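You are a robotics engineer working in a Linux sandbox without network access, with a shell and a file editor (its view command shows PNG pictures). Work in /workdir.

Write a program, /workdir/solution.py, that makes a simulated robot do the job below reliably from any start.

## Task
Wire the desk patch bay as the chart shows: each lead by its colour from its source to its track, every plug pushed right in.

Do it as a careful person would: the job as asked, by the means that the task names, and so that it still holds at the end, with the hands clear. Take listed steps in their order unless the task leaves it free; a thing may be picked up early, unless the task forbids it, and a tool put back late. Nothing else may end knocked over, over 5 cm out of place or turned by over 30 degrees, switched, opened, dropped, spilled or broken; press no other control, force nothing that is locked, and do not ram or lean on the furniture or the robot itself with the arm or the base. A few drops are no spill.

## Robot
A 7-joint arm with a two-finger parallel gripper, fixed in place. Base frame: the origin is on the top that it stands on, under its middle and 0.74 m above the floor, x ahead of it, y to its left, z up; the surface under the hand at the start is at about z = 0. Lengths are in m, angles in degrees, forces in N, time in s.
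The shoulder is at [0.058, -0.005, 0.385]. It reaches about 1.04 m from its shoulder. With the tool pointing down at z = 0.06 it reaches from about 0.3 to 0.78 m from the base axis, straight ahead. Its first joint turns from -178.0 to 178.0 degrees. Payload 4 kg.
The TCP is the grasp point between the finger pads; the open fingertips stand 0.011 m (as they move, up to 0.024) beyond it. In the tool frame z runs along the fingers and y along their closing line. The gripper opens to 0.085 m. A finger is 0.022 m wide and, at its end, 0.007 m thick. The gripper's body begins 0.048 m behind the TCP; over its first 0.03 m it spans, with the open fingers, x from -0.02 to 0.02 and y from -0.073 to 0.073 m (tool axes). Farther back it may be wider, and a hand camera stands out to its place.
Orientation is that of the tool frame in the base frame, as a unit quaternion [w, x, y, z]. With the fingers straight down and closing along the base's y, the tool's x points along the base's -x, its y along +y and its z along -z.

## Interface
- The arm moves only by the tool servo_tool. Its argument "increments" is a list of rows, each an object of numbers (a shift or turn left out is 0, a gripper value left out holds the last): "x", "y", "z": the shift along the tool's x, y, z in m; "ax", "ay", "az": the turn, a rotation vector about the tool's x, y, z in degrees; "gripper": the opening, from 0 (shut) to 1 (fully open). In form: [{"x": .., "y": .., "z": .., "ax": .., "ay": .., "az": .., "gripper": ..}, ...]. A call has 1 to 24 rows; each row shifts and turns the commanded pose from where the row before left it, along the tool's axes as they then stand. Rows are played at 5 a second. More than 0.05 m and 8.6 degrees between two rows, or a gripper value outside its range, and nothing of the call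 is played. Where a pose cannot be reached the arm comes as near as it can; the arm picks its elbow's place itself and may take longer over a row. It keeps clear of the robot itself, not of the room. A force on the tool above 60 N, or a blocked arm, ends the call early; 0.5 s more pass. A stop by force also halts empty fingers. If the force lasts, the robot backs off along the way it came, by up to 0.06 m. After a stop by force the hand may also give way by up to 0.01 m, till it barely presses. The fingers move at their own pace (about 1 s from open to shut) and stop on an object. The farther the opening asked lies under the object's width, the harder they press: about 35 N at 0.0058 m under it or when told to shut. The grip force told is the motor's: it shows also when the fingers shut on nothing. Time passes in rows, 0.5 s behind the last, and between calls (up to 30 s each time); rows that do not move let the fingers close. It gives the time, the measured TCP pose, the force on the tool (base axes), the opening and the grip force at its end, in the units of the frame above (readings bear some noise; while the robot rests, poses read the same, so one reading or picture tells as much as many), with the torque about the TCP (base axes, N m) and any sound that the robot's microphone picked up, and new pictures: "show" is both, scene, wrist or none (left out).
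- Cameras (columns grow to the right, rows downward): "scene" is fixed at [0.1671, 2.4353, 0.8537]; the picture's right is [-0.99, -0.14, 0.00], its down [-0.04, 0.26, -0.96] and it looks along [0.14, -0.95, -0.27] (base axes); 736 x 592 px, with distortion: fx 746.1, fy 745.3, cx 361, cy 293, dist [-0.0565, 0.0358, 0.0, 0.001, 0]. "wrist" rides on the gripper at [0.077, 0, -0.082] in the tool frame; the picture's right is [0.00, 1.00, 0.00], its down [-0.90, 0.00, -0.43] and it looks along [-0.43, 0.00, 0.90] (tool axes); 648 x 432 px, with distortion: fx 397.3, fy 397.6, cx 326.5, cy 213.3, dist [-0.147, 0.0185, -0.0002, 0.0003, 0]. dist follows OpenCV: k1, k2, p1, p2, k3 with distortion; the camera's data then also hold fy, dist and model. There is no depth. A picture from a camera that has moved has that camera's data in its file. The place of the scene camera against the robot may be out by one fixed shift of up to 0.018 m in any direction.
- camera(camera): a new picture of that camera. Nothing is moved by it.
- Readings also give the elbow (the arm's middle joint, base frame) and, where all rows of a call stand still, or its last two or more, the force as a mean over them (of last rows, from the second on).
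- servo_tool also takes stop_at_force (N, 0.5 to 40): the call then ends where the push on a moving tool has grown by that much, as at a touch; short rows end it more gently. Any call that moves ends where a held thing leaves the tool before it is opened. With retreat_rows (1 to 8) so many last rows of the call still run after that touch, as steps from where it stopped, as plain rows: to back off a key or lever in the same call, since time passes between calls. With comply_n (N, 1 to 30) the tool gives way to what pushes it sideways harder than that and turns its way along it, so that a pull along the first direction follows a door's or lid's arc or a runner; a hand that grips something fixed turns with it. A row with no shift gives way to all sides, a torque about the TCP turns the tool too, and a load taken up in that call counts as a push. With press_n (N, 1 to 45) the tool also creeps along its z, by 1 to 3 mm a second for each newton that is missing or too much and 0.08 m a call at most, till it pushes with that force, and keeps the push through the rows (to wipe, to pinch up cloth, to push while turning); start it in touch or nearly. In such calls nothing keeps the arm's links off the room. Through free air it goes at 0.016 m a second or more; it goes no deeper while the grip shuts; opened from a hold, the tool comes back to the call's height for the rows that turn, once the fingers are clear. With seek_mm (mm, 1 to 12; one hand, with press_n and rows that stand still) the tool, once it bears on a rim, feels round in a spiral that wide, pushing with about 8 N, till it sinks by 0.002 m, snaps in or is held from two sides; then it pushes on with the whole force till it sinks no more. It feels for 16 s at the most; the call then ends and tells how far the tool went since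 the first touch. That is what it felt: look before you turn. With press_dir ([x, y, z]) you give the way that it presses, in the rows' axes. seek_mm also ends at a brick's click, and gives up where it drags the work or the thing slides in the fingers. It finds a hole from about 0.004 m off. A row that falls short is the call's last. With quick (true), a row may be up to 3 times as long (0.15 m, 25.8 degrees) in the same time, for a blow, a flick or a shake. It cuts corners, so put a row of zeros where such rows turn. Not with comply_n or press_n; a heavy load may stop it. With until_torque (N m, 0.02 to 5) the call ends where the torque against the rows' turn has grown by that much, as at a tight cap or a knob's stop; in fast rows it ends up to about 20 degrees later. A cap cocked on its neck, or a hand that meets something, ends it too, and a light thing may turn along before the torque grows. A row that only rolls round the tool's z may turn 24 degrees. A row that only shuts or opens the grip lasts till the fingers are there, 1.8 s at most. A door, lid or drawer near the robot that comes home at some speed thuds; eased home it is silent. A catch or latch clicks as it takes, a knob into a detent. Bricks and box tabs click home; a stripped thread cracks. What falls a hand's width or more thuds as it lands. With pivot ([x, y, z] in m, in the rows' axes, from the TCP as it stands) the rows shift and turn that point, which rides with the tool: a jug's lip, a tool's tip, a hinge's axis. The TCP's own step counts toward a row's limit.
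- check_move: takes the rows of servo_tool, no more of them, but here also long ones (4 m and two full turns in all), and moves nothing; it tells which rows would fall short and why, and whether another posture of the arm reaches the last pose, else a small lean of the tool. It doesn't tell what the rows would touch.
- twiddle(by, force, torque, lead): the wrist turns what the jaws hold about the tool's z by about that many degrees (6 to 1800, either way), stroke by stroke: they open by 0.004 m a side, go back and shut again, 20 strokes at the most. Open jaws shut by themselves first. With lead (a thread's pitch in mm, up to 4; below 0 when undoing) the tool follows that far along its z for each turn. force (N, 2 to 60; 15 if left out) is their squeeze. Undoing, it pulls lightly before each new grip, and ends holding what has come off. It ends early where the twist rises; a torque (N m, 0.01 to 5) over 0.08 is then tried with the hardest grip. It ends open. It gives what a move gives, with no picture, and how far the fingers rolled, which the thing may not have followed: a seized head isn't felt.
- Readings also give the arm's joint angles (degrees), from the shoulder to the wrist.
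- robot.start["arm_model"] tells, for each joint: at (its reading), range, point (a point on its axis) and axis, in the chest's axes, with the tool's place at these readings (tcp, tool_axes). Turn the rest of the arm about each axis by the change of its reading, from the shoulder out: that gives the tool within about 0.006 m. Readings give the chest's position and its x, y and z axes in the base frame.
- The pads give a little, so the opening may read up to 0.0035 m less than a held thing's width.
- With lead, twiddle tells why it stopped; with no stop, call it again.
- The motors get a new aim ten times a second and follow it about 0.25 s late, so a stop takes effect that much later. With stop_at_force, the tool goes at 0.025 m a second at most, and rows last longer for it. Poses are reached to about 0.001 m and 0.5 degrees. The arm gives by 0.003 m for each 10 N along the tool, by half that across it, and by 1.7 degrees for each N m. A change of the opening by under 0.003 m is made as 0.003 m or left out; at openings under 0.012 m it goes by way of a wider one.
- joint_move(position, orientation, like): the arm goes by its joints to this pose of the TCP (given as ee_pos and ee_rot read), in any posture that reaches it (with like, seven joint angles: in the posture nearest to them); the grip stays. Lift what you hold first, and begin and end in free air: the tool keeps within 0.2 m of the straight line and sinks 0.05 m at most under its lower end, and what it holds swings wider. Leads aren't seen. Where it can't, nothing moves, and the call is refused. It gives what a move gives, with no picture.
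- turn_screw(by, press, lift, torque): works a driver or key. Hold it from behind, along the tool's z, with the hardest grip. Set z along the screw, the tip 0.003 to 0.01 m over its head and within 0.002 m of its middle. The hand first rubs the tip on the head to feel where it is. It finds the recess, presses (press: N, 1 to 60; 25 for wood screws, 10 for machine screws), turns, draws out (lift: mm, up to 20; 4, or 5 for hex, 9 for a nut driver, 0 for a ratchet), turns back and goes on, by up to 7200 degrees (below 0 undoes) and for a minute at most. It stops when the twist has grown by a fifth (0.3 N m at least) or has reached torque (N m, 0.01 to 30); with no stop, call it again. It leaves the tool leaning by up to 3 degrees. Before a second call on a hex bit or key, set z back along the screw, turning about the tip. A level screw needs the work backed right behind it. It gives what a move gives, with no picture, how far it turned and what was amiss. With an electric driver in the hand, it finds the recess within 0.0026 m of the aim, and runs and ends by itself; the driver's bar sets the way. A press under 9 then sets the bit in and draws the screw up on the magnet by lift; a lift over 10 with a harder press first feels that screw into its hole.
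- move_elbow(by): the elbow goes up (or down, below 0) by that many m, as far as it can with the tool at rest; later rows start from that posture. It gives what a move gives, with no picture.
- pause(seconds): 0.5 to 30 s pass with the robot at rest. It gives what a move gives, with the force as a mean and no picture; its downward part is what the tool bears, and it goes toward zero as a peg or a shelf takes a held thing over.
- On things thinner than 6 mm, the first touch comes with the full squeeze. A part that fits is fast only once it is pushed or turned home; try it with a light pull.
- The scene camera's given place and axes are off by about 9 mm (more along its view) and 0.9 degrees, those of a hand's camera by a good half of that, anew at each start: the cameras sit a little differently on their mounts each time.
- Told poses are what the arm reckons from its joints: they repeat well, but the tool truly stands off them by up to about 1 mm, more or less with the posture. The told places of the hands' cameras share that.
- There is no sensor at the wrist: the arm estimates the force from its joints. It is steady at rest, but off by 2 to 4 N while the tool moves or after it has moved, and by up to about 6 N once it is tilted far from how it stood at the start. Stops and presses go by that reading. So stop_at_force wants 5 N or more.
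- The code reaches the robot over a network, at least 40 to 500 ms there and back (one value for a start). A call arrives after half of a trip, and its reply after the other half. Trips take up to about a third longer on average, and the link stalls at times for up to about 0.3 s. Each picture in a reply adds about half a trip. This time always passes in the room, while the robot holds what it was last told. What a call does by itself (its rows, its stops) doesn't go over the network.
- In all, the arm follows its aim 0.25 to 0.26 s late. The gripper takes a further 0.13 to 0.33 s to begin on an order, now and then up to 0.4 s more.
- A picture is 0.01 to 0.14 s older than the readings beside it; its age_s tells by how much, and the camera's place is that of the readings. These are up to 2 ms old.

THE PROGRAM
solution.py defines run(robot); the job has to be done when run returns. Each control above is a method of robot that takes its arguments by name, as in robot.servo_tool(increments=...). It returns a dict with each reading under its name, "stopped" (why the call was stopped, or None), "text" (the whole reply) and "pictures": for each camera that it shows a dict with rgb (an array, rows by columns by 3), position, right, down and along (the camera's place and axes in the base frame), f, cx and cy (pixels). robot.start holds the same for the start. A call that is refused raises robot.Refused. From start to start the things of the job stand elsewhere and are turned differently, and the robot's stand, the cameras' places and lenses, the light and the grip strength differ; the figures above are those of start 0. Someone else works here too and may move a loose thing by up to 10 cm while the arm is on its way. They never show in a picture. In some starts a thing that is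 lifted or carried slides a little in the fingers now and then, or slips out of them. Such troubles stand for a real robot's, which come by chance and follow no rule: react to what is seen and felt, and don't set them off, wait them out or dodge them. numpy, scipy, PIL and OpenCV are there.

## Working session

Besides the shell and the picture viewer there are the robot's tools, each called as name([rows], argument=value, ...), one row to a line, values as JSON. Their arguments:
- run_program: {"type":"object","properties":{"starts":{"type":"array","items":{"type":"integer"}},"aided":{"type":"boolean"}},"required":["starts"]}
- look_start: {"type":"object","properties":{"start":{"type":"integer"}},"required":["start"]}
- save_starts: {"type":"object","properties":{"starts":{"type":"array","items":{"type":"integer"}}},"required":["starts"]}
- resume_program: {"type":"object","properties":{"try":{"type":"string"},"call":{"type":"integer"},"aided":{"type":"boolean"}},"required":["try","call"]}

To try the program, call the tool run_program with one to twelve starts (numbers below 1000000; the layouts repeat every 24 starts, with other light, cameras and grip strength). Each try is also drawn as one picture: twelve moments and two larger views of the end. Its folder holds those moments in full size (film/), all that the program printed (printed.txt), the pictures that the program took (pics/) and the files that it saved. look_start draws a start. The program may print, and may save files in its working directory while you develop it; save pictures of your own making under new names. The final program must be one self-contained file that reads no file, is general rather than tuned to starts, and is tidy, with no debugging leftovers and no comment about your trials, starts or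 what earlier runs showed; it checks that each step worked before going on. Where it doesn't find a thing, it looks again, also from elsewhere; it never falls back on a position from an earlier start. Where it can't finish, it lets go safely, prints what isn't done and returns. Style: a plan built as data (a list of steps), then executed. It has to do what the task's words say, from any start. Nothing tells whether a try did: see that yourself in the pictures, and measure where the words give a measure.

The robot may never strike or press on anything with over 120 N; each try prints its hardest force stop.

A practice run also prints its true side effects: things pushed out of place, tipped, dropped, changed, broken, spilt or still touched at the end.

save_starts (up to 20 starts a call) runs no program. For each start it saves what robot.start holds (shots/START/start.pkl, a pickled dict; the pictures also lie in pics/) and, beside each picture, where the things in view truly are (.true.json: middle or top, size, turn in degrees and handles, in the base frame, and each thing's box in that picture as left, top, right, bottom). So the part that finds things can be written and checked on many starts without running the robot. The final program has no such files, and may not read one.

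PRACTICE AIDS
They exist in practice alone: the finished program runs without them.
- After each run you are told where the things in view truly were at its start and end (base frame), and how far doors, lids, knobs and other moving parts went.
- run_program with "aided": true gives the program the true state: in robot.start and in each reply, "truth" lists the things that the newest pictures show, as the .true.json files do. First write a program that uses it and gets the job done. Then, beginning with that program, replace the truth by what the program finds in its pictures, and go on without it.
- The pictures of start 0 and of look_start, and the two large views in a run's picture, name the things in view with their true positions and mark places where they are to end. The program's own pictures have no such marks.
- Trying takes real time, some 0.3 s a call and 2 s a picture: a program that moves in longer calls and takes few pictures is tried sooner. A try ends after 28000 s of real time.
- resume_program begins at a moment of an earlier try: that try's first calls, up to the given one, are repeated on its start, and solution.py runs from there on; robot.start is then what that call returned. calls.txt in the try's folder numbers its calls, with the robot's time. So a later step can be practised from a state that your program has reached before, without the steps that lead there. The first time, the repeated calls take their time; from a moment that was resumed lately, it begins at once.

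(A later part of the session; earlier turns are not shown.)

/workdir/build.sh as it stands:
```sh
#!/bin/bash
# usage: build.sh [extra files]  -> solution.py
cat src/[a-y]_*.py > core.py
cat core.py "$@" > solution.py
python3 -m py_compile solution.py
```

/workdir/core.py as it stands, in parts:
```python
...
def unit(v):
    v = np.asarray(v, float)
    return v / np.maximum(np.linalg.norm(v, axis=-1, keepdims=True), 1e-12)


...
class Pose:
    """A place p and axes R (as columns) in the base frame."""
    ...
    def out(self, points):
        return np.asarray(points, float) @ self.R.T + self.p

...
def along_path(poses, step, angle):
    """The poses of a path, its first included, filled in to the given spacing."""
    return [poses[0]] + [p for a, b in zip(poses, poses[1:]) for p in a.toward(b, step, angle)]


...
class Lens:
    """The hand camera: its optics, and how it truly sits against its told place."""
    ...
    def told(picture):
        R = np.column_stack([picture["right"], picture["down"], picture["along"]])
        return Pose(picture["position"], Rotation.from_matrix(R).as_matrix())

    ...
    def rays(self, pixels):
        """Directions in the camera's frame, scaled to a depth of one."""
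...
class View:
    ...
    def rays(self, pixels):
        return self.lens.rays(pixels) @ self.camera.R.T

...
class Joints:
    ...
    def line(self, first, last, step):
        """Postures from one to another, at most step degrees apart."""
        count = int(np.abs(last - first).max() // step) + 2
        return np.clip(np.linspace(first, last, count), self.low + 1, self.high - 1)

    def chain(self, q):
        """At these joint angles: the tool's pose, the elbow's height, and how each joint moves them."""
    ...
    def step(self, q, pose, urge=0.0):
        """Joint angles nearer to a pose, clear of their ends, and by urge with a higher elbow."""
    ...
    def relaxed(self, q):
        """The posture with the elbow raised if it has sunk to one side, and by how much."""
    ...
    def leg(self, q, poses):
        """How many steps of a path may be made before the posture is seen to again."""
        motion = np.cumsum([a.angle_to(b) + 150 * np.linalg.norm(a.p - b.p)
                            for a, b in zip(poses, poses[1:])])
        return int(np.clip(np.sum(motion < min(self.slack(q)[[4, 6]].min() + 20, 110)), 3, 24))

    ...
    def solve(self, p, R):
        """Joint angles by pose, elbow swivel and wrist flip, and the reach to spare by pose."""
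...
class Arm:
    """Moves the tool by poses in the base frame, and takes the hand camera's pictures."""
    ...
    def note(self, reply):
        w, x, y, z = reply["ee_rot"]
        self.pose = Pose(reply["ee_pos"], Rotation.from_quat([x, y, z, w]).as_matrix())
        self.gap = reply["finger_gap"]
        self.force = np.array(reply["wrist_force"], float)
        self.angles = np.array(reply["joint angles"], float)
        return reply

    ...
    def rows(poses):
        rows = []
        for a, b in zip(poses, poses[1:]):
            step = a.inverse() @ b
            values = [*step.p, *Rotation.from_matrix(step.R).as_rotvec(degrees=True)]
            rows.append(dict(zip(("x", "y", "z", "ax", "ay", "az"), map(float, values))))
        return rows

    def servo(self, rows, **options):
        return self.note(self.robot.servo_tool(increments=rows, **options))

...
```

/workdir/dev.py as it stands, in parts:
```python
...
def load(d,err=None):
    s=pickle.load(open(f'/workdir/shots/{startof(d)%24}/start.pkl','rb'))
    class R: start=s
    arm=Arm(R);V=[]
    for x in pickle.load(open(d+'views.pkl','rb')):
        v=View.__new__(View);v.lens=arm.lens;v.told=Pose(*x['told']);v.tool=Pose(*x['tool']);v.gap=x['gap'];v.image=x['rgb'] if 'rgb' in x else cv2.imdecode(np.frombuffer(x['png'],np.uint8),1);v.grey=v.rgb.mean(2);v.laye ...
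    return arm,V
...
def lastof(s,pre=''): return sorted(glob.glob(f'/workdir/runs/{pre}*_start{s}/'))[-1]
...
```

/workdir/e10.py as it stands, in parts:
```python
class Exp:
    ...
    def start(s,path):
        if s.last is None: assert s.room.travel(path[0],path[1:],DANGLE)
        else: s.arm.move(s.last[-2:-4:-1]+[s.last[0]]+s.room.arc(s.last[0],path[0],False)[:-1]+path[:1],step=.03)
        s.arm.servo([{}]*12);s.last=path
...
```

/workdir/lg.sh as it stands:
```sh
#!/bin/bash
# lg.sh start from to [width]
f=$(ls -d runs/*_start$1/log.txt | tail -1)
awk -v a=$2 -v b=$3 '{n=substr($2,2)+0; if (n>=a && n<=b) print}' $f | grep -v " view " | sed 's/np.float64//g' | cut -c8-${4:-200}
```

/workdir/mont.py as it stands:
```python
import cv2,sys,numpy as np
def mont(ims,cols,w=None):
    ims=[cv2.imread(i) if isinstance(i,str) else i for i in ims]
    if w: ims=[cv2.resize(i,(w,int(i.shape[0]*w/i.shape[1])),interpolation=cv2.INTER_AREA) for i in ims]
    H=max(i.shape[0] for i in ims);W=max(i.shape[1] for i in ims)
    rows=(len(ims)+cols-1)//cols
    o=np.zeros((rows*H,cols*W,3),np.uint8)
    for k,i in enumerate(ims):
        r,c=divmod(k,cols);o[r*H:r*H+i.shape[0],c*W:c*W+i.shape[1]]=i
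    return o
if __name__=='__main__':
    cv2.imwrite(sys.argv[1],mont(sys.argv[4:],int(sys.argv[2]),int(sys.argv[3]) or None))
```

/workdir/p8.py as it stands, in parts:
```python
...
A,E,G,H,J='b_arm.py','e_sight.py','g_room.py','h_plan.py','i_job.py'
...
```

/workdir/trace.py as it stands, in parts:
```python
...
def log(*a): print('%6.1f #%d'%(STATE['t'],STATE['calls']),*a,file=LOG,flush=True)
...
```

View /workdir/v/a.png

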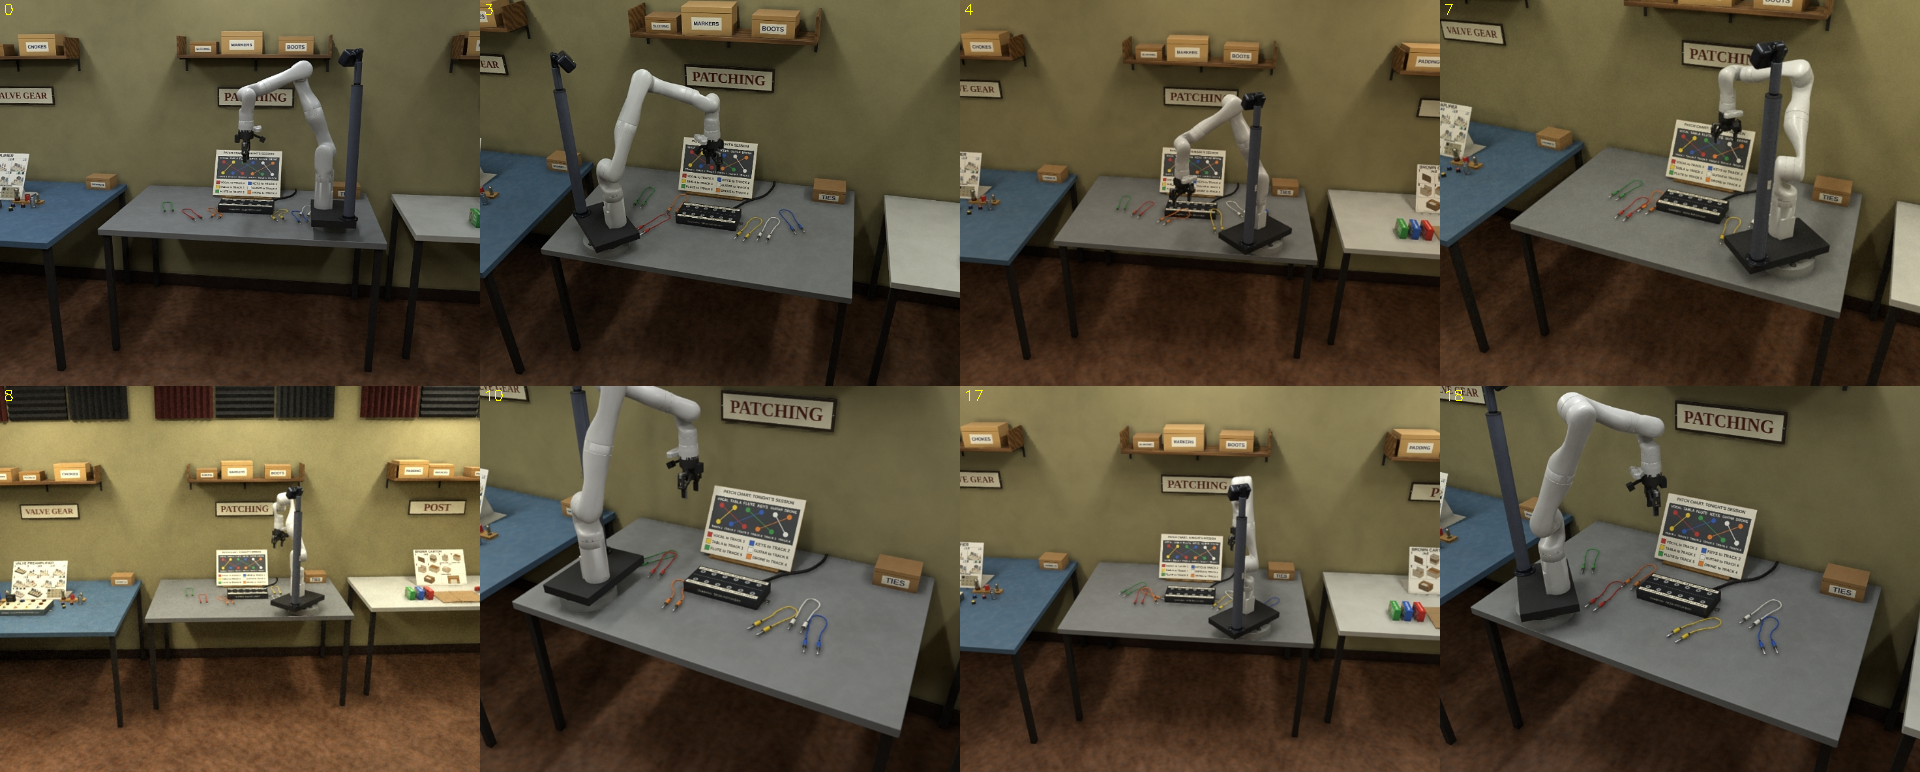

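```bash
cd /workdir && cat > t43.py <<'E'
from dev import *
# mast: pixels in the 480-wide montage
obs={0:((359,70),(349,219)),3:((556-480,66),(592-480,238)),4:((1256-960,112),(1253-960,247)),7:((1777-1440,66),(1769-1440,262)),17:((1242-960,503-386),(1238-960,630-386))}
for j in (0,1):
    A=np.zeros((3,3));b=np.zeros(3);rays=[]
    for k,o in obs.items():
        p=pickle.load(open(f'shots/{k}/start.pkl','rb'))['pictures']['scene'];L=Lens(p,Pose(np.zeros(3),np.eye(3)));c=L.told(p)
        r=unit(L.rays(np.array(o[j],float)*L.size/[480,386])@c.R.T);M=np.eye(3)-np.outer(r,r);A+=M;b+=M@c.p;rays.append((c.p,M))
    x=np.linalg.solve(A,b);print(x,[round(np.linalg.norm(M@(x-p)),3) for p,M in rays])
E
python3 t43.py
cat > e12.py <<'E'
def swing2(arm,posture,servo_only):
    for q in arm.joints.line(arm.angles, posture, 50)[1:]:
        pose = arm.joints.chain(q)[0]
        x, y, z, w = Rotation.from_matrix(pose.R).as_quat().tolist()
        try:
            if servo_only: raise arm.robot.Refused('x')
            arm.note(arm.robot.joint_move(position=pose.p.tolist(), orientation=[w, x, y, z], like=q.tolist()))
        except arm.robot.Refused:
            poses=along_path([arm.pose]+[arm.joints.chain(x)[0] for x in arm.joints.line(arm.angles,q,7)[1:]],.045,8)
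            r=arm.servo(arm.rows(poses)[:24]);log('servo',len(poses),np.round(q),arm.angles,r['stopped'],'short' in r['text'])
def _run(robot):
    arm=Arm(robot)
    for only in (False,True):
        for q in ([0,20.3,0,73.3,0,86,0],[-35,27,-55,73,-157,-90,140],[0,20.3,0,73.3,0,86,-30],[35,27,55,73,157,-90,100],[0,20.3,0,73.3,0,86,-160],[0,20.3,0,73.3,0,86,160]):
            log('target',q);swing2(arm,np.array(q,float),only);log('reached',arm.angles)
E
./build.sh trace.py e12.py
```

```text
[-0.0542  0.1882  0.7967] [np.float64(0.007), np.float64(0.014), np.float64(0.013), np.float64(0.019), np.float64(0.004)]
[-0.0277  0.0959  0.0255] [np.float64(0.065), np.float64(0.077), np.float64(0.028), np.float64(0.03), np.float64(0.035)]
```

run_program(starts=[0], aided=true)

```text
start 0: the program ran to its end; ended at 163 s after 58 calls; force stops 0; side effects: none; picture: runs/038_start0/film.png
truly, at the start (base frame, m): red patch lead middle [0.79, -0.105, 0.003]; red plug middle [0.743, 0.003, 0.006], turned -146.0 degrees; red plug middle [0.706, -0.022, 0.006], turned -146.0 degrees; yellow patch lead middle [0.29, -0.167, 0.003]; yellow plug middle [0.307, -0.051, 0.006], turned -154.0 degrees; yellow plug middle [0.266, -0.07, 0.006], turned -154.0 degrees; green patch lead middle [0.95, -0.222, 0.003]; green plug middle [0.931, -0.106, 0.006], turned -160.0 degrees; green plug middle [0.889, -0.121, 0.006], turned -160.0 degrees; blue patch lead middle [0.184, -0.148, 0.003]; blue plug middle [0.18, -0.03, 0.006], turned -167.0 degrees; blue plug middle [0.136, -0.041, 0.006], turned -167.0 degrees; white patch lead middle [0.134, -0.256, 0.004]; white plug middle [0.173, -0.145, 0.007], turned 171.0 degrees; white plug middle [0.13,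 -0.137, 0.006], turned 171.0 degrees; orange patch lead middle [0.654, -0.148, 0.003]
truly, at the end (base frame, m): red patch lead middle [0.79, -0.105, 0.003]; red plug middle [0.743, 0.003, 0.006], turned -146.0 degrees; red plug middle [0.706, -0.022, 0.006], turned -146.0 degrees; yellow patch lead middle [0.29, -0.167, 0.003]; yellow plug middle [0.307, -0.051, 0.006], turned -154.0 degrees; yellow plug middle [0.266, -0.07, 0.006], turned -154.0 degrees; green patch lead middle [0.95, -0.222, 0.003]; green plug middle [0.931, -0.106, 0.006], turned -160.0 degrees; green plug middle [0.889, -0.121, 0.006], turned -160.0 degrees; blue patch lead middle [0.184, -0.148, 0.003]; blue plug middle [0.18, -0.03, 0.006], turned -167.0 degrees; blue plug middle [0.136, -0.041, 0.006], turned -167.0 degrees; white patch lead middle [0.134, -0.256, 0.004]; white plug middle [0.173, -0.145, 0.007], turned 171.0 degrees; white plug middle [0.13, -0.137, 0.006], turned 171.0 degrees; orange patch lead middle [0.654, -0.148, 0.003]
```

```bash
cd /workdir && cut -c8-170 runs/038_start0/log.txt
```

```text
#0 target [0, 20.3, 0, 73.3, 0, 86, 0]
#1 joint_move [-13.9, 20.7, -33.5, 90.2, 11.5, 73.8, 112.7]
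#2 joint_move [-9.4, 20.8, -23.0, 84.4, 8.3, 78.1, 74.5]
#3 joint_move [-6.0, 20.6, -13.2, 79.0, 4.5, 81.8, 36.9]
#4 joint_move [-1.1, 20.5, -1.6, 73.1, 0.5, 86.2, -0.4]
#4 reached [-1.1 20.5 -1.6 73.1  0.5 86.2 -0.4]
#4 target [-35, 27, -55, 73, -157, -90, 140]
#5 joint_move [-10.4, 22.4, -16.4, 72.6, -37.3, 42.3, 33.6]
#6 joint_move [-16.1, 23.3, -25.2, 73.0, -68.7, -0.8, 59.1]
#7 joint_move [-25.9, 25.3, -40.8, 72.9, -118.0, -45.9, 105.1]
#8 joint_move [-35.8, 27.6, -56.9, 72.9, -156.0, -90.4, 139.1]
#8 reached [ -35.8   27.6  -56.9   72.9 -156.   -90.4  139.1]
#8 target [0, 20.3, 0, 73.3, 0, 86, -30]
#9 joint_move [-26.4, 25.9, -42.1, 72.5, -117.8, -46.7, 97.5]
#10 joint_move [-17.1, 23.8, -27.1, 73.0, -84.7, -1.7, 60.7]
#11 joint_move [-9.2, 22.2, -14.6, 73.1, -38.9, 41.9, 12.3]
#12 joint_move [0.8, 20.3, 1.4, 73.3, -0.5, 86.0, -29.5]
#12 reached [  0.8  20.3   1.4  73.3  -0.5  86.  -29.5]
#12 target [35, 27, 55, 73, 157, -90, 100]
#13 joint_move [9.6, 22.1, 15.1, 73.0, 38.8, 42.2, 2.9]
#14 joint_move [17.2, 23.6, 27.0, 73.0, 79.4, -1.5, 34.5]
#15 joint_move [25.5, 25.2, 40.0, 72.9, 118.6, -45.5, 67.2]
#16 joint_move [33.8, 26.3, 52.6, 73.0, 158.2, -89.5, 99.0]
#16 reached [ 33.8  26.3  52.6  73.  158.2 -89.5  99. ]
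#16 target [0, 20.3, 0, 73.3, 0, 86, -160]
#17 joint_move [28.1, 25.3, 43.7, 73.1, 131.9, -60.1, 55.5]
#18 joint_move [22.6, 24.5, 35.3, 72.8, 105.6, -31.3, 12.2]
#19 joint_move [15.0, 23.1, 23.4, 72.9, 75.4, -0.9, -25.9]
#20 joint_move [13.0, 22.5, 20.3, 73.2, 50.7, 26.9, -72.3]
#21 joint_move [6.7, 21.2, 10.3, 73.6, 25.8, 56.3, -116.4]
#22 joint_move [2.3, 20.2, 3.3, 73.4, -1.1, 86.0, -159.1]
#22 reached [   2.3   20.2    3.3   73.4   -1.1   86.  -159.1]
#22 target [0, 20.3, 0, 73.3, 0, 86, 160]
#23 joint_move [1.1, 20.3, 1.5, 73.4, -0.5, 86.0, -114.0]
#24 joint_move [1.5, 20.4, 1.9, 73.2, -0.5, 86.2, -68.4]
#25 joint_move [1.1, 20.4, 1.6, 73.1, -0.5, 86.3, -22.4]
#26 joint_move [-0.6, 20.4, -0.9, 73.2, 0.3, 86.2, 22.4]
#27 joint_move [-0.6, 20.3, -0.9, 73.3, 0.3, 86.0, 68.3]
#28 joint_move [-0.8, 20.2, -1.3, 73.5, 0.5, 85.8, 113.8]
#29 joint_move [-1.4, 20.2, -2.1, 73.5, 0.8, 85.7, 159.5]
#29 reached [ -1.4  20.2  -2.1  73.5   0.8  85.7 159.5]
#29 target [0, 20.3, 0, 73.3, 0, 86, 0]
#30 servo 7 [ -1.  20.  -2.  73.   1.  86. 120.] [  2.9  20.2   4.5  73.3  -1.6  86.1 121.5] None False
#31 servo 7 [-1. 20. -1. 73.  0. 86. 80.] [ 7.4 20.4 11.1 73.4 -3.6 86.3 83.3] None False
#32 servo 8 [-0. 20. -1. 73.  0. 86. 40.] [13.4 20.5 20.4 74.  -7.1 86.2 46.2] None False
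#33 servo 8 [ 0. 20.  0. 73.  0. 86.  0.] [17.7 20.9 27.3 74.2 -9.7 86.5  8.4] None False
#33 reached [17.7 20.9 27.3 74.2 -9.7 86.5  8.4]
#33 target [-35, 27, -55, 73, -157, -90, 140]
#34 servo 13 [  5.  22.   7.  74. -47.  42.  41.] [  7.8  22.5  11.8  73.7 -49.   44.1  42.5] None False
#35 servo 8 [ -9.  24. -14.  74. -83.  -2.  74.] [  1.3  22.9   2.   74.2 -94.8   3.6  79.8] None False
#36 servo 9 [ -22.   25.  -34.   73. -120.  -46.  107.] [ -12.1   23.   -17.5   73.9 -131.3  -40.1  112.8] None False
#37 servo 10 [ -35.   27.  -55.   73. -157.  -90.  140.] [ -27.9   23.   -40.6   73.7 -163.9  -87.3  145.8] None False
#37 reached [ -27.9   23.   -40.6   73.7 -163.9  -87.3  145.8]
#37 target [0, 20.3, 0, 73.3, 0, 86, -30]
#38 servo 14 [ -21.   22.  -30.   74. -123.  -44.  102.] [ -17.6   21.9  -25.2   73.3 -126.3  -42.8  103.7] None False
#39 servo 8 [-14.  22. -20.  74. -82.  -1.  58.] [ -6.3  20.7  -8.6  73.9 -94.    2.7  66.1] None False
#40 servo 9 [ -7.  21. -10.  73. -41.  43.  14.] [  1.9  20.2   3.5  74.1 -48.9  45.5  18.6] None False
#41 servo 14 [  0.  20.   0.  73.   0.  86. -30.] [ 12.6  20.5  19.5  73.6  -6.9  86.6 -23.9] None False
#41 reached [ 12.6  20.5  19.5  73.6  -6.9  86.6 -23.9]
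#41 target [35, 27, 55, 73, 157, -90, 100]
#42 servo 15 [18. 22. 28. 73. 34. 42.  7.] [16.5 22.3 25.8 72.8 35.1 43.4  6.9] None False
#43 servo 15 [24. 24. 37. 73. 75. -2. 38.] [28.  24.9 44.6 73.5 81.2 -4.1 28.7] None False
#44 servo 13 [ 29.  25.  46.  73. 116. -46.  69.] [ 27.8  24.9  43.5  73.2 117.  -45.1  69.1] None False
#45 servo 15 [ 35.  27.  55.  73. 157. -90. 100.] [ 30.9  24.8  46.2  72.8 161.3 -88.5  96.3] None False
#45 reached [ 30.9  24.8  46.2  72.8 161.3 -88.5  96.3]
#45 target [0, 20.3, 0, 73.3, 0, 86, -160]
#46 servo 15 [ 26.  24.  38.  73. 134. -59.  54.] [ 31.4  26.3  49.3  72.9 128.  -63.   56.6] None False
#47 servo 15 [ 21.  23.  31.  73. 108. -30.  11.] [ 31.4  26.6  50.3  73.4  96.8 -37.8  14. ] None False
#48 servo 15 [ 15.  23.  23.  73.  81.  -1. -32.] [ 30.   26.1  48.4  73.8  82.  -10.9 -43.1] None False
#49 servo 13 [ 10.  22.  15.  73.  54.  28. -75.] [ 13.5  22.2  20.1  72.8  49.9  27.6 -72.1] None False
#50 servo 15 [   5.   21.    8.   73.   27.   57. -117.] [  14.4   21.5   22.2   73.7   19.    54.9 -112.3] None False
#51 servo 15 [   0.   20.    0.   73.    0.   86. -160.] [  15.7   20.5   24.2   74.3   -8.4   86.2 -152.4] None False
#51 reached [  15.7   20.5   24.2   74.3   -8.4   86.2 -152.4]
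#51 target [0, 20.3, 0, 73.3, 0, 86, 160]
#52 servo 8 [  13.   20.   21.   74.   -7.   86. -108.] [  10.1   20.6   15.5   73.5   -5.2   86.5 -109.1] None False
#53 servo 8 [ 11.  20.  17.  74.  -6.  86. -63.] [  4.8  20.4   7.3  73.6  -2.4  86.1 -66.7] None False
#54 servo 8 [  9.  20.  14.  74.  -5.  86. -19.] [ -1.   20.6  -1.1  73.3   0.1  86.1 -22.9] None False
#55 servo 9 [ 7. 20. 10. 74. -4. 86. 26.] [ -8.1  20.9 -12.   73.4   4.1  85.7  19.9] None False
#56 servo 9 [ 4. 20.  7. 74. -2. 86. 71.] [-12.7  22.2 -20.5  72.3   8.   86.9  61.8] None False
#57 servo 9 [  2.  20.   3.  73.  -1.  86. 115.] [-18.7  23.2 -29.8  72.5  11.4  87.  104.6] None False
#58 servo 9 [  0.  20.   0.  73.   0.  86. 160.] [-24.6  24.6 -39.9  72.6  15.5  87.4 146.9] None False
#58 reached [-24.6  24.6 -39.9  72.6  15.5  87.4 146.9]
```

```bash
cd /workdir && cat t36.py; ./lg.sh 6 760 793 230; ./lg.sh 13 510 536 230; ./lg.sh 15 695 722 230
```

```text
from t35 import *
def track(J,q,path):
    poses=along_path(path,.03,7);out=[]
    while len(poses)>1:
        q=J.relaxed(q)[0];count=J.leg(q,poses)
        for k,pose in enumerate(poses[1:count+1]):
            q,miss=J.step(J.step(q,pose)[0],pose);out.append(np.int32(q))
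            if miss>.04 or J.slack(q).min()<3 or q[3]<19: return out,len(poses)-k,miss
        poses=poses[count:]
    return out,0,0
for s,c,D in (('0','green',250),('1','yellow',230)):
    d=lastof(s,'035');w=world(d);arm,V,room,sight,pl=w;J=arm.joints
    S=load_state(w,d,second_states(d)[c]);a,b=ends_of(pl,S,c);p=at(pl,a,D,D-25)
    for g in pl.plug_grips(p,())[:6:3]:
        C=list(pl.crossings(g,(a,b),pl.way(270.)));print(s,c,g.angle,round(g.cost,1),len(C))
        path=[g.before,g.pose,*C[-1][1]]
        q,cost=J.costs(*stacked(path[:1]))
        for f in (0,1):
            k=cost[0,:,f].argmin()
            if cost[0,k,f]>100: continue
            o,left,miss=track(J,q[0,k,f],path);print(' left',left,round(miss,3),*[x.tolist() for x in o[::max(len(o)//3,1)]+o[-1:]])
#761 plugs green ['Plug([0.3593 0.0778 0.0101] [0.46 0.89 0.06] 0.85)err [ 1.8 -2.6  3.8] tilt 93/90']
#761 found green (0.170 -0.239 0.010 h242) r229 D295
#761 to second [(5.6, 40, 270, 0.25), (5.7, 35, 270, 0.25), (6.3, 30, 270, 0.15), (6.3, 40, 280, 0.25), (6.6, 35, 280, 0.25)] 5.6s
#761 > take green Grip( a40 c2.4 Plug([0.3593 0.0778 0.0101] [0.46 0.89 0.06] 1.00)) [V148, V149] [Pose([0.356 0.053 0.064] z[ 0.37  0.71 -0.6 ]), Pose([ 0.396 -0.018  0.21 ] z[ 0.  0. -1.]), Pose([ 0.446 -0.013  0.25 ] z[ 
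#765 checked Plug([0.3586 0.0788 0.008 ] [ 0.39  0.92 -0.08] 0.84) err [ 0.4 -1.3  0. ] tilt 85/90
#767 checked Plug([0.3578 0.0801 0.0069] [ 0.41  0.91 -0.02] 0.92) err [-0.3  0.1 -0.4] tilt 88/90
#772 in hand Plug([-0.0038  0.0004  0.0248] [0.67 0.01 0.75] 3.97) 0.0131 err [-0.5 -0.6  0.1] tilt 95/95
#787 fell short [  19.8   82.8  115.4   85.4   95.6 -117.4 -175.2]
#787 ! second_end the arm fell short of its way
#787 > put_down 
#789 STOP stopped in row 8: the force on the tool changed by as much as was aske [0.5612, -0.1279, 0.1254] [2.4, -3.1, 1.6]
#793 > second_end green 
#510 plugs red ['Plug([0.0925 0.5434 0.0132] [-0.53  0.82 -0.22] 0.88)err [0.2 0.3 3.6] tilt 77/83', 'Plug([0.0952 0.5436 0.0259] [-0.37  0.82  0.44] 0.79)err [ 4.7  0.4 24.1] tilt 115/83']
#510 found red (-0.162 -0.218 0.013 h213) r231 D233 (-0.162 -0.215 0.026 h204) r229 D233
#510 to second [(8.3, 45, 265, 0.25), (8.6, 35, 270, 0.25), (9.1, 35, 280, 0.25), (10.1, 40, 270, 0.15), (10.6, 40, 260, 0.15)] 4.0s
#510 > take red Grip( a45 c0.0 Plug([0.0925 0.5434 0.0132] [-0.53  0.82 -0.22] 1.00)) [V78, V79] [Pose([0.107 0.528 0.069] z[-0.29  0.45 -0.85]), Pose([0.175 0.479 0.21 ] z[-0.29  0.45 -0.85]), Pose([0.208 0.497 0.25 ] z[-0
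#514 checked Plug([0.0918 0.5436 0.011 ] [-0.51  0.84 -0.17] 0.92) err [-0.3  0.7  1.9] tilt 80/83
#516 checked Plug([0.0922 0.5428 0.0074] [-0.52  0.86 -0.05] 0.93) err [ 0.   0.1 -0.2] tilt 87/83
#521 in hand Plug([-0.0024 -0.0016  0.0245] [0.68 0.01 0.73] 4.02) 0.0128 err [-0.7 -0.1 -1.2] tilt 75/74
#530 fell short [  74.    71.    81.3   62.2   93.  -117.4 -175.2]
#530 ! second_end the arm fell short of its way
#530 > put_down 
#532 STOP stopped in row 9: the force on the tool changed by as much as was aske [0.3366, 0.504, 0.1078] [0.1, -0.4, 0.9]
#536 > second_end red 
#696 plugs red ['Plug([0.0617 0.5545 0.0086] [-0.48  0.87 -0.11] 0.88)err [ 1.  -1.   0.2] tilt 83/86']
#696 found red (-0.124 -0.250 0.009 h208) r239 D245
#696 to second [(11.0, 35, 265, 0.25), (11.1, 45, 255, 0.25), (11.9, 50, 250, 0.25), (12.6, 40, 260, 0.18), (12.6, 35, 250, 0.25)] 5.4s
#696 > take red Grip( a35 c2.0 Plug([0.0617 0.5545 0.0086] [-0.48  0.87 -0.11] 1.00)) [V93, V94] [Pose([0.079 0.536 0.066] z[-0.36  0.66 -0.66]), Pose([0.162 0.502 0.21 ] z[-0.36  0.66 -0.66]), Pose([0.192 0.531 0.25 ] z[-0
#700 checked Plug([0.062  0.5547 0.0094] [-0.48  0.87 -0.14] 0.90) err [ 1.3 -0.9  0.8] tilt 82/86
#702 checked Plug([0.0625 0.5548 0.0073] [-0.45  0.89 -0.04] 0.90) err [ 2.1 -0.5 -0.2] tilt 87/86
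#707 in hand Plug([-0.0025  0.0005  0.0259] [0.55 0.01 0.83] 3.93) 0.0127 err [ 0.9 -0.5 -0.6] tilt 81/81
#716 fell short [  81.8   66.5   78.5   70.3   93.4 -101.7 -175.4]
#716 ! second_end the arm fell short of its way
#716 > put_down 
#718 STOP stopped in row 9: the force on the tool changed by as much as was aske [0.3284, 0.5589, 0.1073] [0.5, 3.2, 0.5]
#722 > second_end red 
```

```bash
cd /workdir && cat > t44.py <<'E'
from dev import *
def track(J,q,path):
    poses=along_path(path,.03,7);out=[]
    while len(poses)>1:
        q,g=J.relaxed(q);count=J.leg(q,poses);out.append(('relax',round(g,3),np.int32(q).tolist()))
        for k,pose in enumerate(poses[1:count+1]):
            q,miss=J.step(J.step(q,pose)[0],pose)
            if k%4==3 or k==count-1: out.append(np.int32(q).tolist())
        poses=poses[count:]
    return out
if __name__=='__main__':
  for s in (6,13,15):
    d=lastof(s,'037');arm,V=load(d);T=pickle.load(open(d+'tracks.pkl','rb'))
    q,path,q1,ok=[t for t in T if not t[3] and len(t[1])>8][0]
    print(s,q,q1)
    for x in track(arm.joints,q,[Pose(*p) for p in path]): print('   ',x)
E
python3 t44.py
```

```text
6 [-75.   83.2 -38.6 136.8  46.   -7.7  76.5] [  19.8   82.8  115.4   85.4   95.6 -117.4 -175.2]
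    ('relax', np.float64(0.085), [-48, 70, -6, 137, 82, -44, 37])
    [-33, 36, -15, 138, 101, -16, -18]
    [21, 23, 29, 122, 164, -38, -98]
    [27, 25, 38, 113, 160, -49, -114]
    ('relax', 0.0, [27, 25, 38, 113, 160, -49, -114])
    [28, 32, 47, 103, 153, -58, -132]
    ('relax', 0.0, [28, 32, 47, 103, 153, -58, -132])
    [26, 39, 53, 95, 145, -64, -150]
    [25, 40, 54, 94, 144, -66, -154]
    ('relax', np.float64(0.019), [19, 36, 42, 93, 152, -62, -161])
    [19, 43, 53, 88, 142, -69, -177]
    ('relax', 0.0, [19, 43, 53, 88, 142, -69, -177])
    [18, 48, 62, 85, 134, -74, -188]
    ('relax', np.float64(0.015), [16, 45, 56, 85, 139, -71, -191])
    [18, 50, 68, 85, 132, -75, -202]
    ('relax', 0.0, [18, 50, 68, 85, 132, -75, -202])
    [14, 56, 75, 84, 123, -83, -206]
    ('relax', np.float64(0.033), [11, 51, 65, 84, 131, -76, -211])
    [-4, 60, 60, 75, 119, -91, -202]
    ('relax', np.float64(0.03), [-8, 55, 47, 75, 127, -85, -206])
    [-23, 72, 42, 58, 117, -100, -203]
    ('relax', np.float64(0.018), [-27, 69, 31, 58, 125, -94, -206])
13 [ 54.8  56.7 -22.6 112.4  58.6  -9.8  -1.6] [  74.    71.    81.3   62.2   93.  -117.4 -175.2]
    ('relax', np.float64(0.018), [68, 53, -2, 112, 73, -24, -23])
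    [60, 39, -1, 115, 103, -29, -48]
    [62, 32, 8, 108, 121, -43, -76]
    [64, 35, 16, 97, 127, -56, -106]
    [64, 41, 21, 87, 129, -67, -131]
    [63, 42, 23, 84, 129, -70, -137]
    ('relax', 0.0, [63, 42, 23, 84, 129, -70, -137])
    [63, 49, 28, 72, 129, -81, -161]
    [61, 56, 35, 59, 126, -94, -185]
    ('relax', 0.0, [61, 56, 35, 59, 126, -94, -185])
    [58, 61, 40, 47, 123, -104, -204]
    ('relax', 0.0, [58, 61, 40, 47, 123, -104, -204])
    [55, 66, 42, 41, 119, -108, -213]
    ('relax', 0.0, [55, 66, 42, 41, 119, -108, -213])
    [55, 72, 43, 45, 116, -102, -207]
    ('relax', np.float64(0.016), [51, 70, 31, 45, 125, -97, -209])
    [51, 78, 32, 38, 121, -104, -214]
15 [ 48.   67.  -27.5 120.1  33.8 -32.8  31.8] [  81.8   66.5   78.5   70.3   93.4 -101.7 -175.4]
    ('relax', np.float64(0.034), [67, 61, 0, 120, 48, -49, 2])
    [56, 46, -2, 123, 68, -43, -11]
    [51, 37, -2, 116, 93, -41, -48]
    [56, 36, 4, 104, 110, -45, -91]
    [61, 39, 12, 94, 120, -52, -124]
    [62, 40, 14, 91, 122, -55, -132]
    ('relax', 0.0, [62, 40, 14, 91, 122, -55, -132])
    [65, 45, 22, 79, 126, -64, -160]
    [66, 50, 32, 68, 127, -76, -185]
    ('relax', 0.0, [66, 50, 32, 68, 127, -76, -185])
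    [65, 55, 41, 55, 125, -88, -206]
    ('relax', 0.0, [65, 55, 41, 55, 125, -88, -206])
    [61, 64, 44, 47, 119, -93, -211]
    ('relax', 0.0, [61, 64, 44, 47, 119, -93, -211])
    [59, 76, 46, 33, 117, -98, -220]
    ('relax', 0.0, [59, 76, 46, 33, 117, -98, -220])
```

```bash
cd /workdir && cat t35.py | head -30; ./lg.sh 13 1798 1870 210 | grep -v "plugs\|check:" ; ./lg.sh 12 1771 1830 210 | grep -v "plugs\|check:"
```

```text
# why is a second plug infeasible
from dev import *
import sys,re
deg=lambda s,v:round(bearing(v@s.bay.R*[s.side,1,1])%360)
def second_states(d):
    L=open(d+'log.txt').read();out={}
    for m in re.finditer(r'#(\d+) > second_end (\w+)',L):
        if m[2] not in out and os.path.exists(d+'state%s.pkl'%m[1]): out[m[2]]=int(m[1])
    return out
def load_state(w,d,n):
    arm,V,room,sight,pl=w
    S=pickle.load(open(d+'state%d.pkl'%n,'rb'))
    arm.pose=Pose(*S['pose']);arm.gap=S['gap'];arm.angles=S['angles'];room.pegs=dict(S['pegs']);room.tethers=S['tethers'];room.cords=S['cords'];pl.taken=S['taken'];pl.known.clear()
    return S
def ends_of(pl,S,c): return tuple(sorted(zip((TRACK,SOURCE),S['wiring'][c]),key=pl.nearness,reverse=True))
def at(pl,a,D,h,r=.22): return Plug(flat(pl.mouth(a))+pl.way(np.float64(D))*r+UP*PLUG_RADIUS,pl.way(np.float64(h)))
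if __name__=='__main__':
  for s in sys.argv[1:]:
    d=lastof(s,'035');w=world(d);arm,V,room,sight,pl=w
    print('start',s,'shoulder',np.round(pl.bay.into(arm.joints.shoulder)*[pl.side,1,1],2))
    for k,(c,n) in enumerate(second_states(d).items()):
        S=load_state(w,d,n);a,b=ends_of(pl,S,c)
        E=pl.usual_entries(b,40)
        print(c,a,b,'entries',' '.join('%d:%s'%(f,'%.0f'%E[f] if E[f]<50 else '-') for f in range(0,360,30)))
        sk=-25 if a[0]==TRACK else 30
        o=[]
        for D in range(210,311,20):
            p=at(pl,a,D,D+sk);G=pl.plug_grips(p,());P=pl.to_second(p,(),(a,b),1)
            o.append('%d: g%s %s'%(D,'%.1f/%d'%(G[0].cost,G[0].angle) if G else '-','T%.0f f%d'%(P[0][0],deg(pl,P[0][2])) if P else 'X'))
        print('    ',' | '.join(o),flush=True)
#1798 > second_end white 
#1804 found white (-0.010 -0.247 0.008 h229) r251 D238
#1804 to second [(16.5, 35, 265, 0.25), (17.2, 35, 255, 0.25), (18.8, 35, 245, 0.25)] 17.2s
#1804 > take white Grip( a35 c5.3 Plug([0.0628 0.3923 0.0079] [-0.75  0.66  0.07] 1.00)) [V233, V234] [Pose([0.087 0.374 0.062] z[-0.65  0.57 -0.51]), Pose([0.168 0.325 0.21 ] z[ 0.  0. -1.]), Pose([0.20
#1804 travel failed Pose([0.1   0.36  0.078] z[-0.65  0.57 -0.51])
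#1804 > take white Grip( a35 c5.3 Plug([0.0628 0.3923 0.0079] [-0.75  0.66  0.07] 1.00)) [V233, V234] [Pose([0.087 0.374 0.062] z[-0.65  0.57 -0.51]), Pose([0.168 0.325 0.21 ] z[ 0.  0. -1.]), Pose([0.20
#1804 travel failed Pose([0.1   0.36  0.078] z[-0.65  0.57 -0.51])
#1804 > take white Grip( a35 c5.3 Plug([0.0628 0.3923 0.0079] [-0.75  0.66  0.07] 1.00)) [V233, V234] [Pose([0.087 0.374 0.062] z[-0.65  0.57 -0.51]), Pose([0.168 0.325 0.21 ] z[ 0.  0. -1.]), Pose([0.20
#1804 travel failed Pose([0.1   0.36  0.078] z[-0.65  0.57 -0.51])
#1804 > straighten white Plug([0.0628 0.3923 0.0079] [-0.75  0.66  0.07] 0.81) [V233, V234] 
#1804 traced [('22222222222222222221222', 98)]
#1804 any grips 1 [Grip( a120 c0.0 Plug([0.0628 0.3923 0.0079] [-0.75  0.66  0.07] 1.00)), Grip( a135 c0.4 Plug([0.0628 0.3923 0.0079] [-0.75  0.66  0.07] 1.00)), Grip( a135f c1.1 Plug([0.0628 0.3923 0.0
#1804 > take white Grip( a120 c0.0 Plug([0.0628 0.3923 0.0079] [-0.75  0.66  0.07] 1.00)) [V233, V234] [Pose([0.066 0.391 0.068] z[ 0.33 -0.29 -0.9 ]), Pose([0.107 0.366 0.08 ] z[ 0.33 -0.29 -0.9 ]), Pos
#1809 checked Plug([0.0632 0.3921 0.0076] [-0.77  0.63 -0.06] 0.83) err [-0.1 -1.3 -0.1] tilt 86/90
#1811 checked Plug([0.0638 0.3912 0.0109] [-0.66  0.6   0.44] 0.50) err [ 1.8 -2.6  9.2] tilt 116/90
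#1826 found white (-0.019 -0.225 0.008 h217) r238 D234
#1826 to second [] 20.4s
#1826 > straighten white Plug([0.0843 0.4011 0.0084] [-0.6   0.79 -0.1 ] 0.80) [V237, V238] 
#1829 traced [('33333333333332222222233', 129)]
#1829 any grips 1 [Grip( a120 c2.1 Plug([0.0843 0.4011 0.0084] [-0.6   0.79 -0.1 ] 1.00)), Grip( a105 c2.3 Plug([0.0843 0.4011 0.0084] [-0.6   0.79 -0.1 ] 1.00)), Grip( a135f c3.5 Plug([0.0843 0.4011 0.0
#1829 > take white Grip( a120 c2.1 Plug([0.0843 0.4011 0.0084] [-0.6   0.79 -0.1 ] 1.00)) [V237, V238, V239] [Pose([0.086 0.403 0.067] z[ 0.35 -0.47 -0.81]), Pose([0.117 0.38  0.08 ] z[ 0.35 -0.47 -0.81]
#1829 travel failed Pose([0.065 0.426 0.091] z[ 0.35 -0.47 -0.81])
#1829 > take white Grip( a105 c2.3 Plug([0.0843 0.4011 0.0084] [-0.6   0.79 -0.1 ] 1.00)) [V237, V238, V239] [Pose([0.091 0.397 0.067] z[ 0.21 -0.28 -0.93]), Pose([0.116 0.379 0.08 ] z[ 0.21 -0.28 -0.93]
#1832 checked Plug([0.0844 0.4017 0.0104] [-0.59  0.81 -0.  ] 0.91) err [-0.7 -0.6  3.4] tilt 89/88
#1834 checked Plug([0.0866 0.3988 0.0068] [-0.59  0.8  -0.01] 0.60) err [ 1.5 -3.5 -0.4] tilt 89/88
#1850 found white (-0.018 -0.226 0.007 h216) r238 D234
#1850 to second [] 19.5s
#1850 > straighten white Plug([0.0835 0.4    0.0071] [-0.59  0.8  -0.03] 0.80) [V242, V243] 
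#1850 traced [('22222222222222222222222', 159)]
#1850 any grips 1 [Grip( a120 c2.0 Plug([0.0835 0.4    0.0071] [-0.59  0.8  -0.03] 1.00)), Grip( a105 c2.6 Plug([0.0835 0.4    0.0071] [-0.59  0.8  -0.03] 1.00)), Grip( a135 c2.9 Plug([0.0835 0.4    0.00
#1850 > take white Grip( a120 c2.0 Plug([0.0835 0.4    0.0071] [-0.59  0.8  -0.03] 1.00)) [V242, V243] [Pose([0.086 0.401 0.067] z[ 0.31 -0.42 -0.85]), Pose([0.116 0.379 0.08 ] z[ 0.31 -0.42 -0.85]), Pos
#1850 travel failed Pose([0.068 0.421 0.093] z[ 0.31 -0.42 -0.85])
#1850 > take white Grip( a105 c2.6 Plug([0.0835 0.4    0.0071] [-0.59  0.8  -0.03] 1.00)) [V242, V243] [Pose([0.091 0.395 0.068] z[ 0.17 -0.23 -0.96]), Pose([0.115 0.378 0.08 ] z[ 0.17 -0.23 -0.96]), Pos
#1853 checked Plug([0.0839 0.4005 0.0089] [-0.58  0.81  0.02] 0.88) err [-0.1 -1.7  2.2] tilt 91/88
#1855 checked None 
#1864 ! second_end the second white plug can't be gripped
#1864 > put_down 
#1868 > second_end white 
#1771 > second_end white 
#1777 found white (-0.024 -0.139 0.012 h176) r178 D216
#1777 to second [] 0.0s
#1777 > straighten white Plug([0.1705 0.4025 0.0122] [0.06 1.   0.04] 0.80) [V251, V252] 
#1777 traced [('22222222222222222222222', 131)]
#1777 any grips 1 [Grip( a90 c1.0 Plug([0.1705 0.4025 0.0122] [0.06 1.   0.04] 1.00)), Grip( a90f c1.1 Plug([0.1705 0.4025 0.0122] [0.06 1.   0.04] 1.00)), Grip( a75f c1.2 Plug([0.1705 0.4025 0.0122] [0.
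#1777 > take white Grip( a90 c1.0 Plug([0.1705 0.4025 0.0122] [0.06 1.   0.04] 1.00)) [V251, V252] [Pose([0.177 0.4   0.066] z[ 0.    0.04 -1.  ]), Pose([0.171 0.408 0.08 ] z[ 0.  0. -1.]), Pose([0.165 0
#1780 checked Plug([0.1705 0.4029 0.0117] [ 0.04  0.98 -0.19] 0.63) err [-2.1 -1.3  2.4] tilt 79/83
#1782 checked Plug([0.17   0.3934 0.0065] [-0.03  1.   -0.  ] 0.36) err [ -3.3 -10.7  -0.5] tilt 89/83
#1798 found white (0.015 -0.248 0.011 h222) r240 D243
#1798 to second [(7.6, 50, 265, 0.15), (8.1, 50, 255, 0.15), (9.0, 50, 280, 0.15), (10.9, 30, 260, 0.18), (11.5, 30, 250, 0.15)] 6.0s
#1798 > take white Grip( a50 c1.0 Plug([0.0614 0.364  0.0112] [-0.66  0.73 -0.18] 1.00)) [V255, V256] [Pose([0.077 0.353 0.069] z[-0.33  0.37 -0.87]), Pose([0.099 0.342 0.105] z[ 0.  0. -1.]), Pose([0.10
#1800 REFUSED joint_move it found no way there; nothing moved
#1801 REFUSED joint_move it found no way there; nothing moved
#1801 travel failed Pose([0.073 0.351 0.094] z[-0.33  0.37 -0.87])
#1801 > take white Grip( a50 c1.0 Plug([0.0614 0.364  0.0112] [-0.66  0.73 -0.18] 1.00)) [V255, V256] [Pose([0.077 0.353 0.069] z[-0.33  0.37 -0.87]), Pose([0.099 0.342 0.105] z[-0.33  0.37 -0.87]), Pose
#1802 REFUSED joint_move it found no way there; nothing moved
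#1803 REFUSED joint_move it found no way there; nothing moved
#1804 REFUSED joint_move it found no way there; nothing moved
#1805 REFUSED joint_move it found no way there; nothing moved
#1806 REFUSED joint_move it found no way there; nothing moved
#1807 REFUSED joint_move it found no way there; nothing moved
#1808 REFUSED joint_move it found no way there; nothing moved
#1809 REFUSED joint_move it found no way there; nothing moved
#1809 travel failed Pose([0.073 0.351 0.094] z[-0.33  0.37 -0.87])
#1809 > take white Grip( a50 c1.0 Plug([0.0614 0.364  0.0112] [-0.66  0.73 -0.18] 1.00)) [V255, V256] [Pose([0.077 0.353 0.069] z[-0.33  0.37 -0.87]), Pose([0.099 0.342 0.105] z[ 0.  0. -1.]), Pose([0.10
#1810 REFUSED joint_move it found no way there; nothing moved
#1811 REFUSED joint_move it found no way there; nothing moved
#1811 travel failed Pose([0.073 0.351 0.094] z[-0.33  0.37 -0.87])
#1811 > take white Grip( a30 c4.0 Plug([0.0614 0.364  0.0112] [-0.66  0.73 -0.18] 1.00)) [V255, V256] [Pose([0.083 0.346 0.066] z[-0.51  0.57 -0.64]), Pose([0.119 0.33  0.14 ] z[-0.51  0.57 -0.64]), Pose
#1812 REFUSED joint_move it found no way there; nothing moved
#1813 REFUSED joint_move it found no way there; nothing moved
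#1814 REFUSED joint_move it found no way there; nothing moved
#1815 REFUSED joint_move it found no way there; nothing moved
#1816 REFUSED joint_move it found no way there; nothing moved
#1817 REFUSED joint_move it found no way there; nothing moved
#1818 REFUSED joint_move it found no way there; nothing moved
#1819 REFUSED joint_move it found no way there; nothing moved
#1819 travel failed Pose([0.085 0.338 0.085] z[-0.51  0.57 -0.64])
#1819 > take white Grip( a30 c4.0 Plug([0.0614 0.364  0.0112] [-0.66  0.73 -0.18] 1.00)) [V255, V256] [Pose([0.083 0.346 0.066] z[-0.51  0.57 -0.64]), Pose([0.098 0.339 0.105] z[-0.51  0.57 -0.64]), Pose
#1820 REFUSED joint_move it found no way there; nothing moved
#1821 REFUSED joint_move it found no way there; nothing moved
#1822 REFUSED joint_move it found no way there; nothing moved
#1823 REFUSED joint_move it found no way there; nothing moved
#1824 REFUSED joint_move it found no way there; nothing moved
#1825 REFUSED joint_move it found no way there; nothing moved
#1826 REFUSED joint_move it found no way there; nothing moved
#1827 REFUSED joint_move it found no way there; nothing moved
#1827 travel failed Pose([0.085 0.338 0.085] z[-0.51  0.57 -0.64])
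#1827 > straighten white Plug([0.0614 0.364  0.0112] [-0.66  0.73 -0.18] 0.88) [V255, V256] 
```

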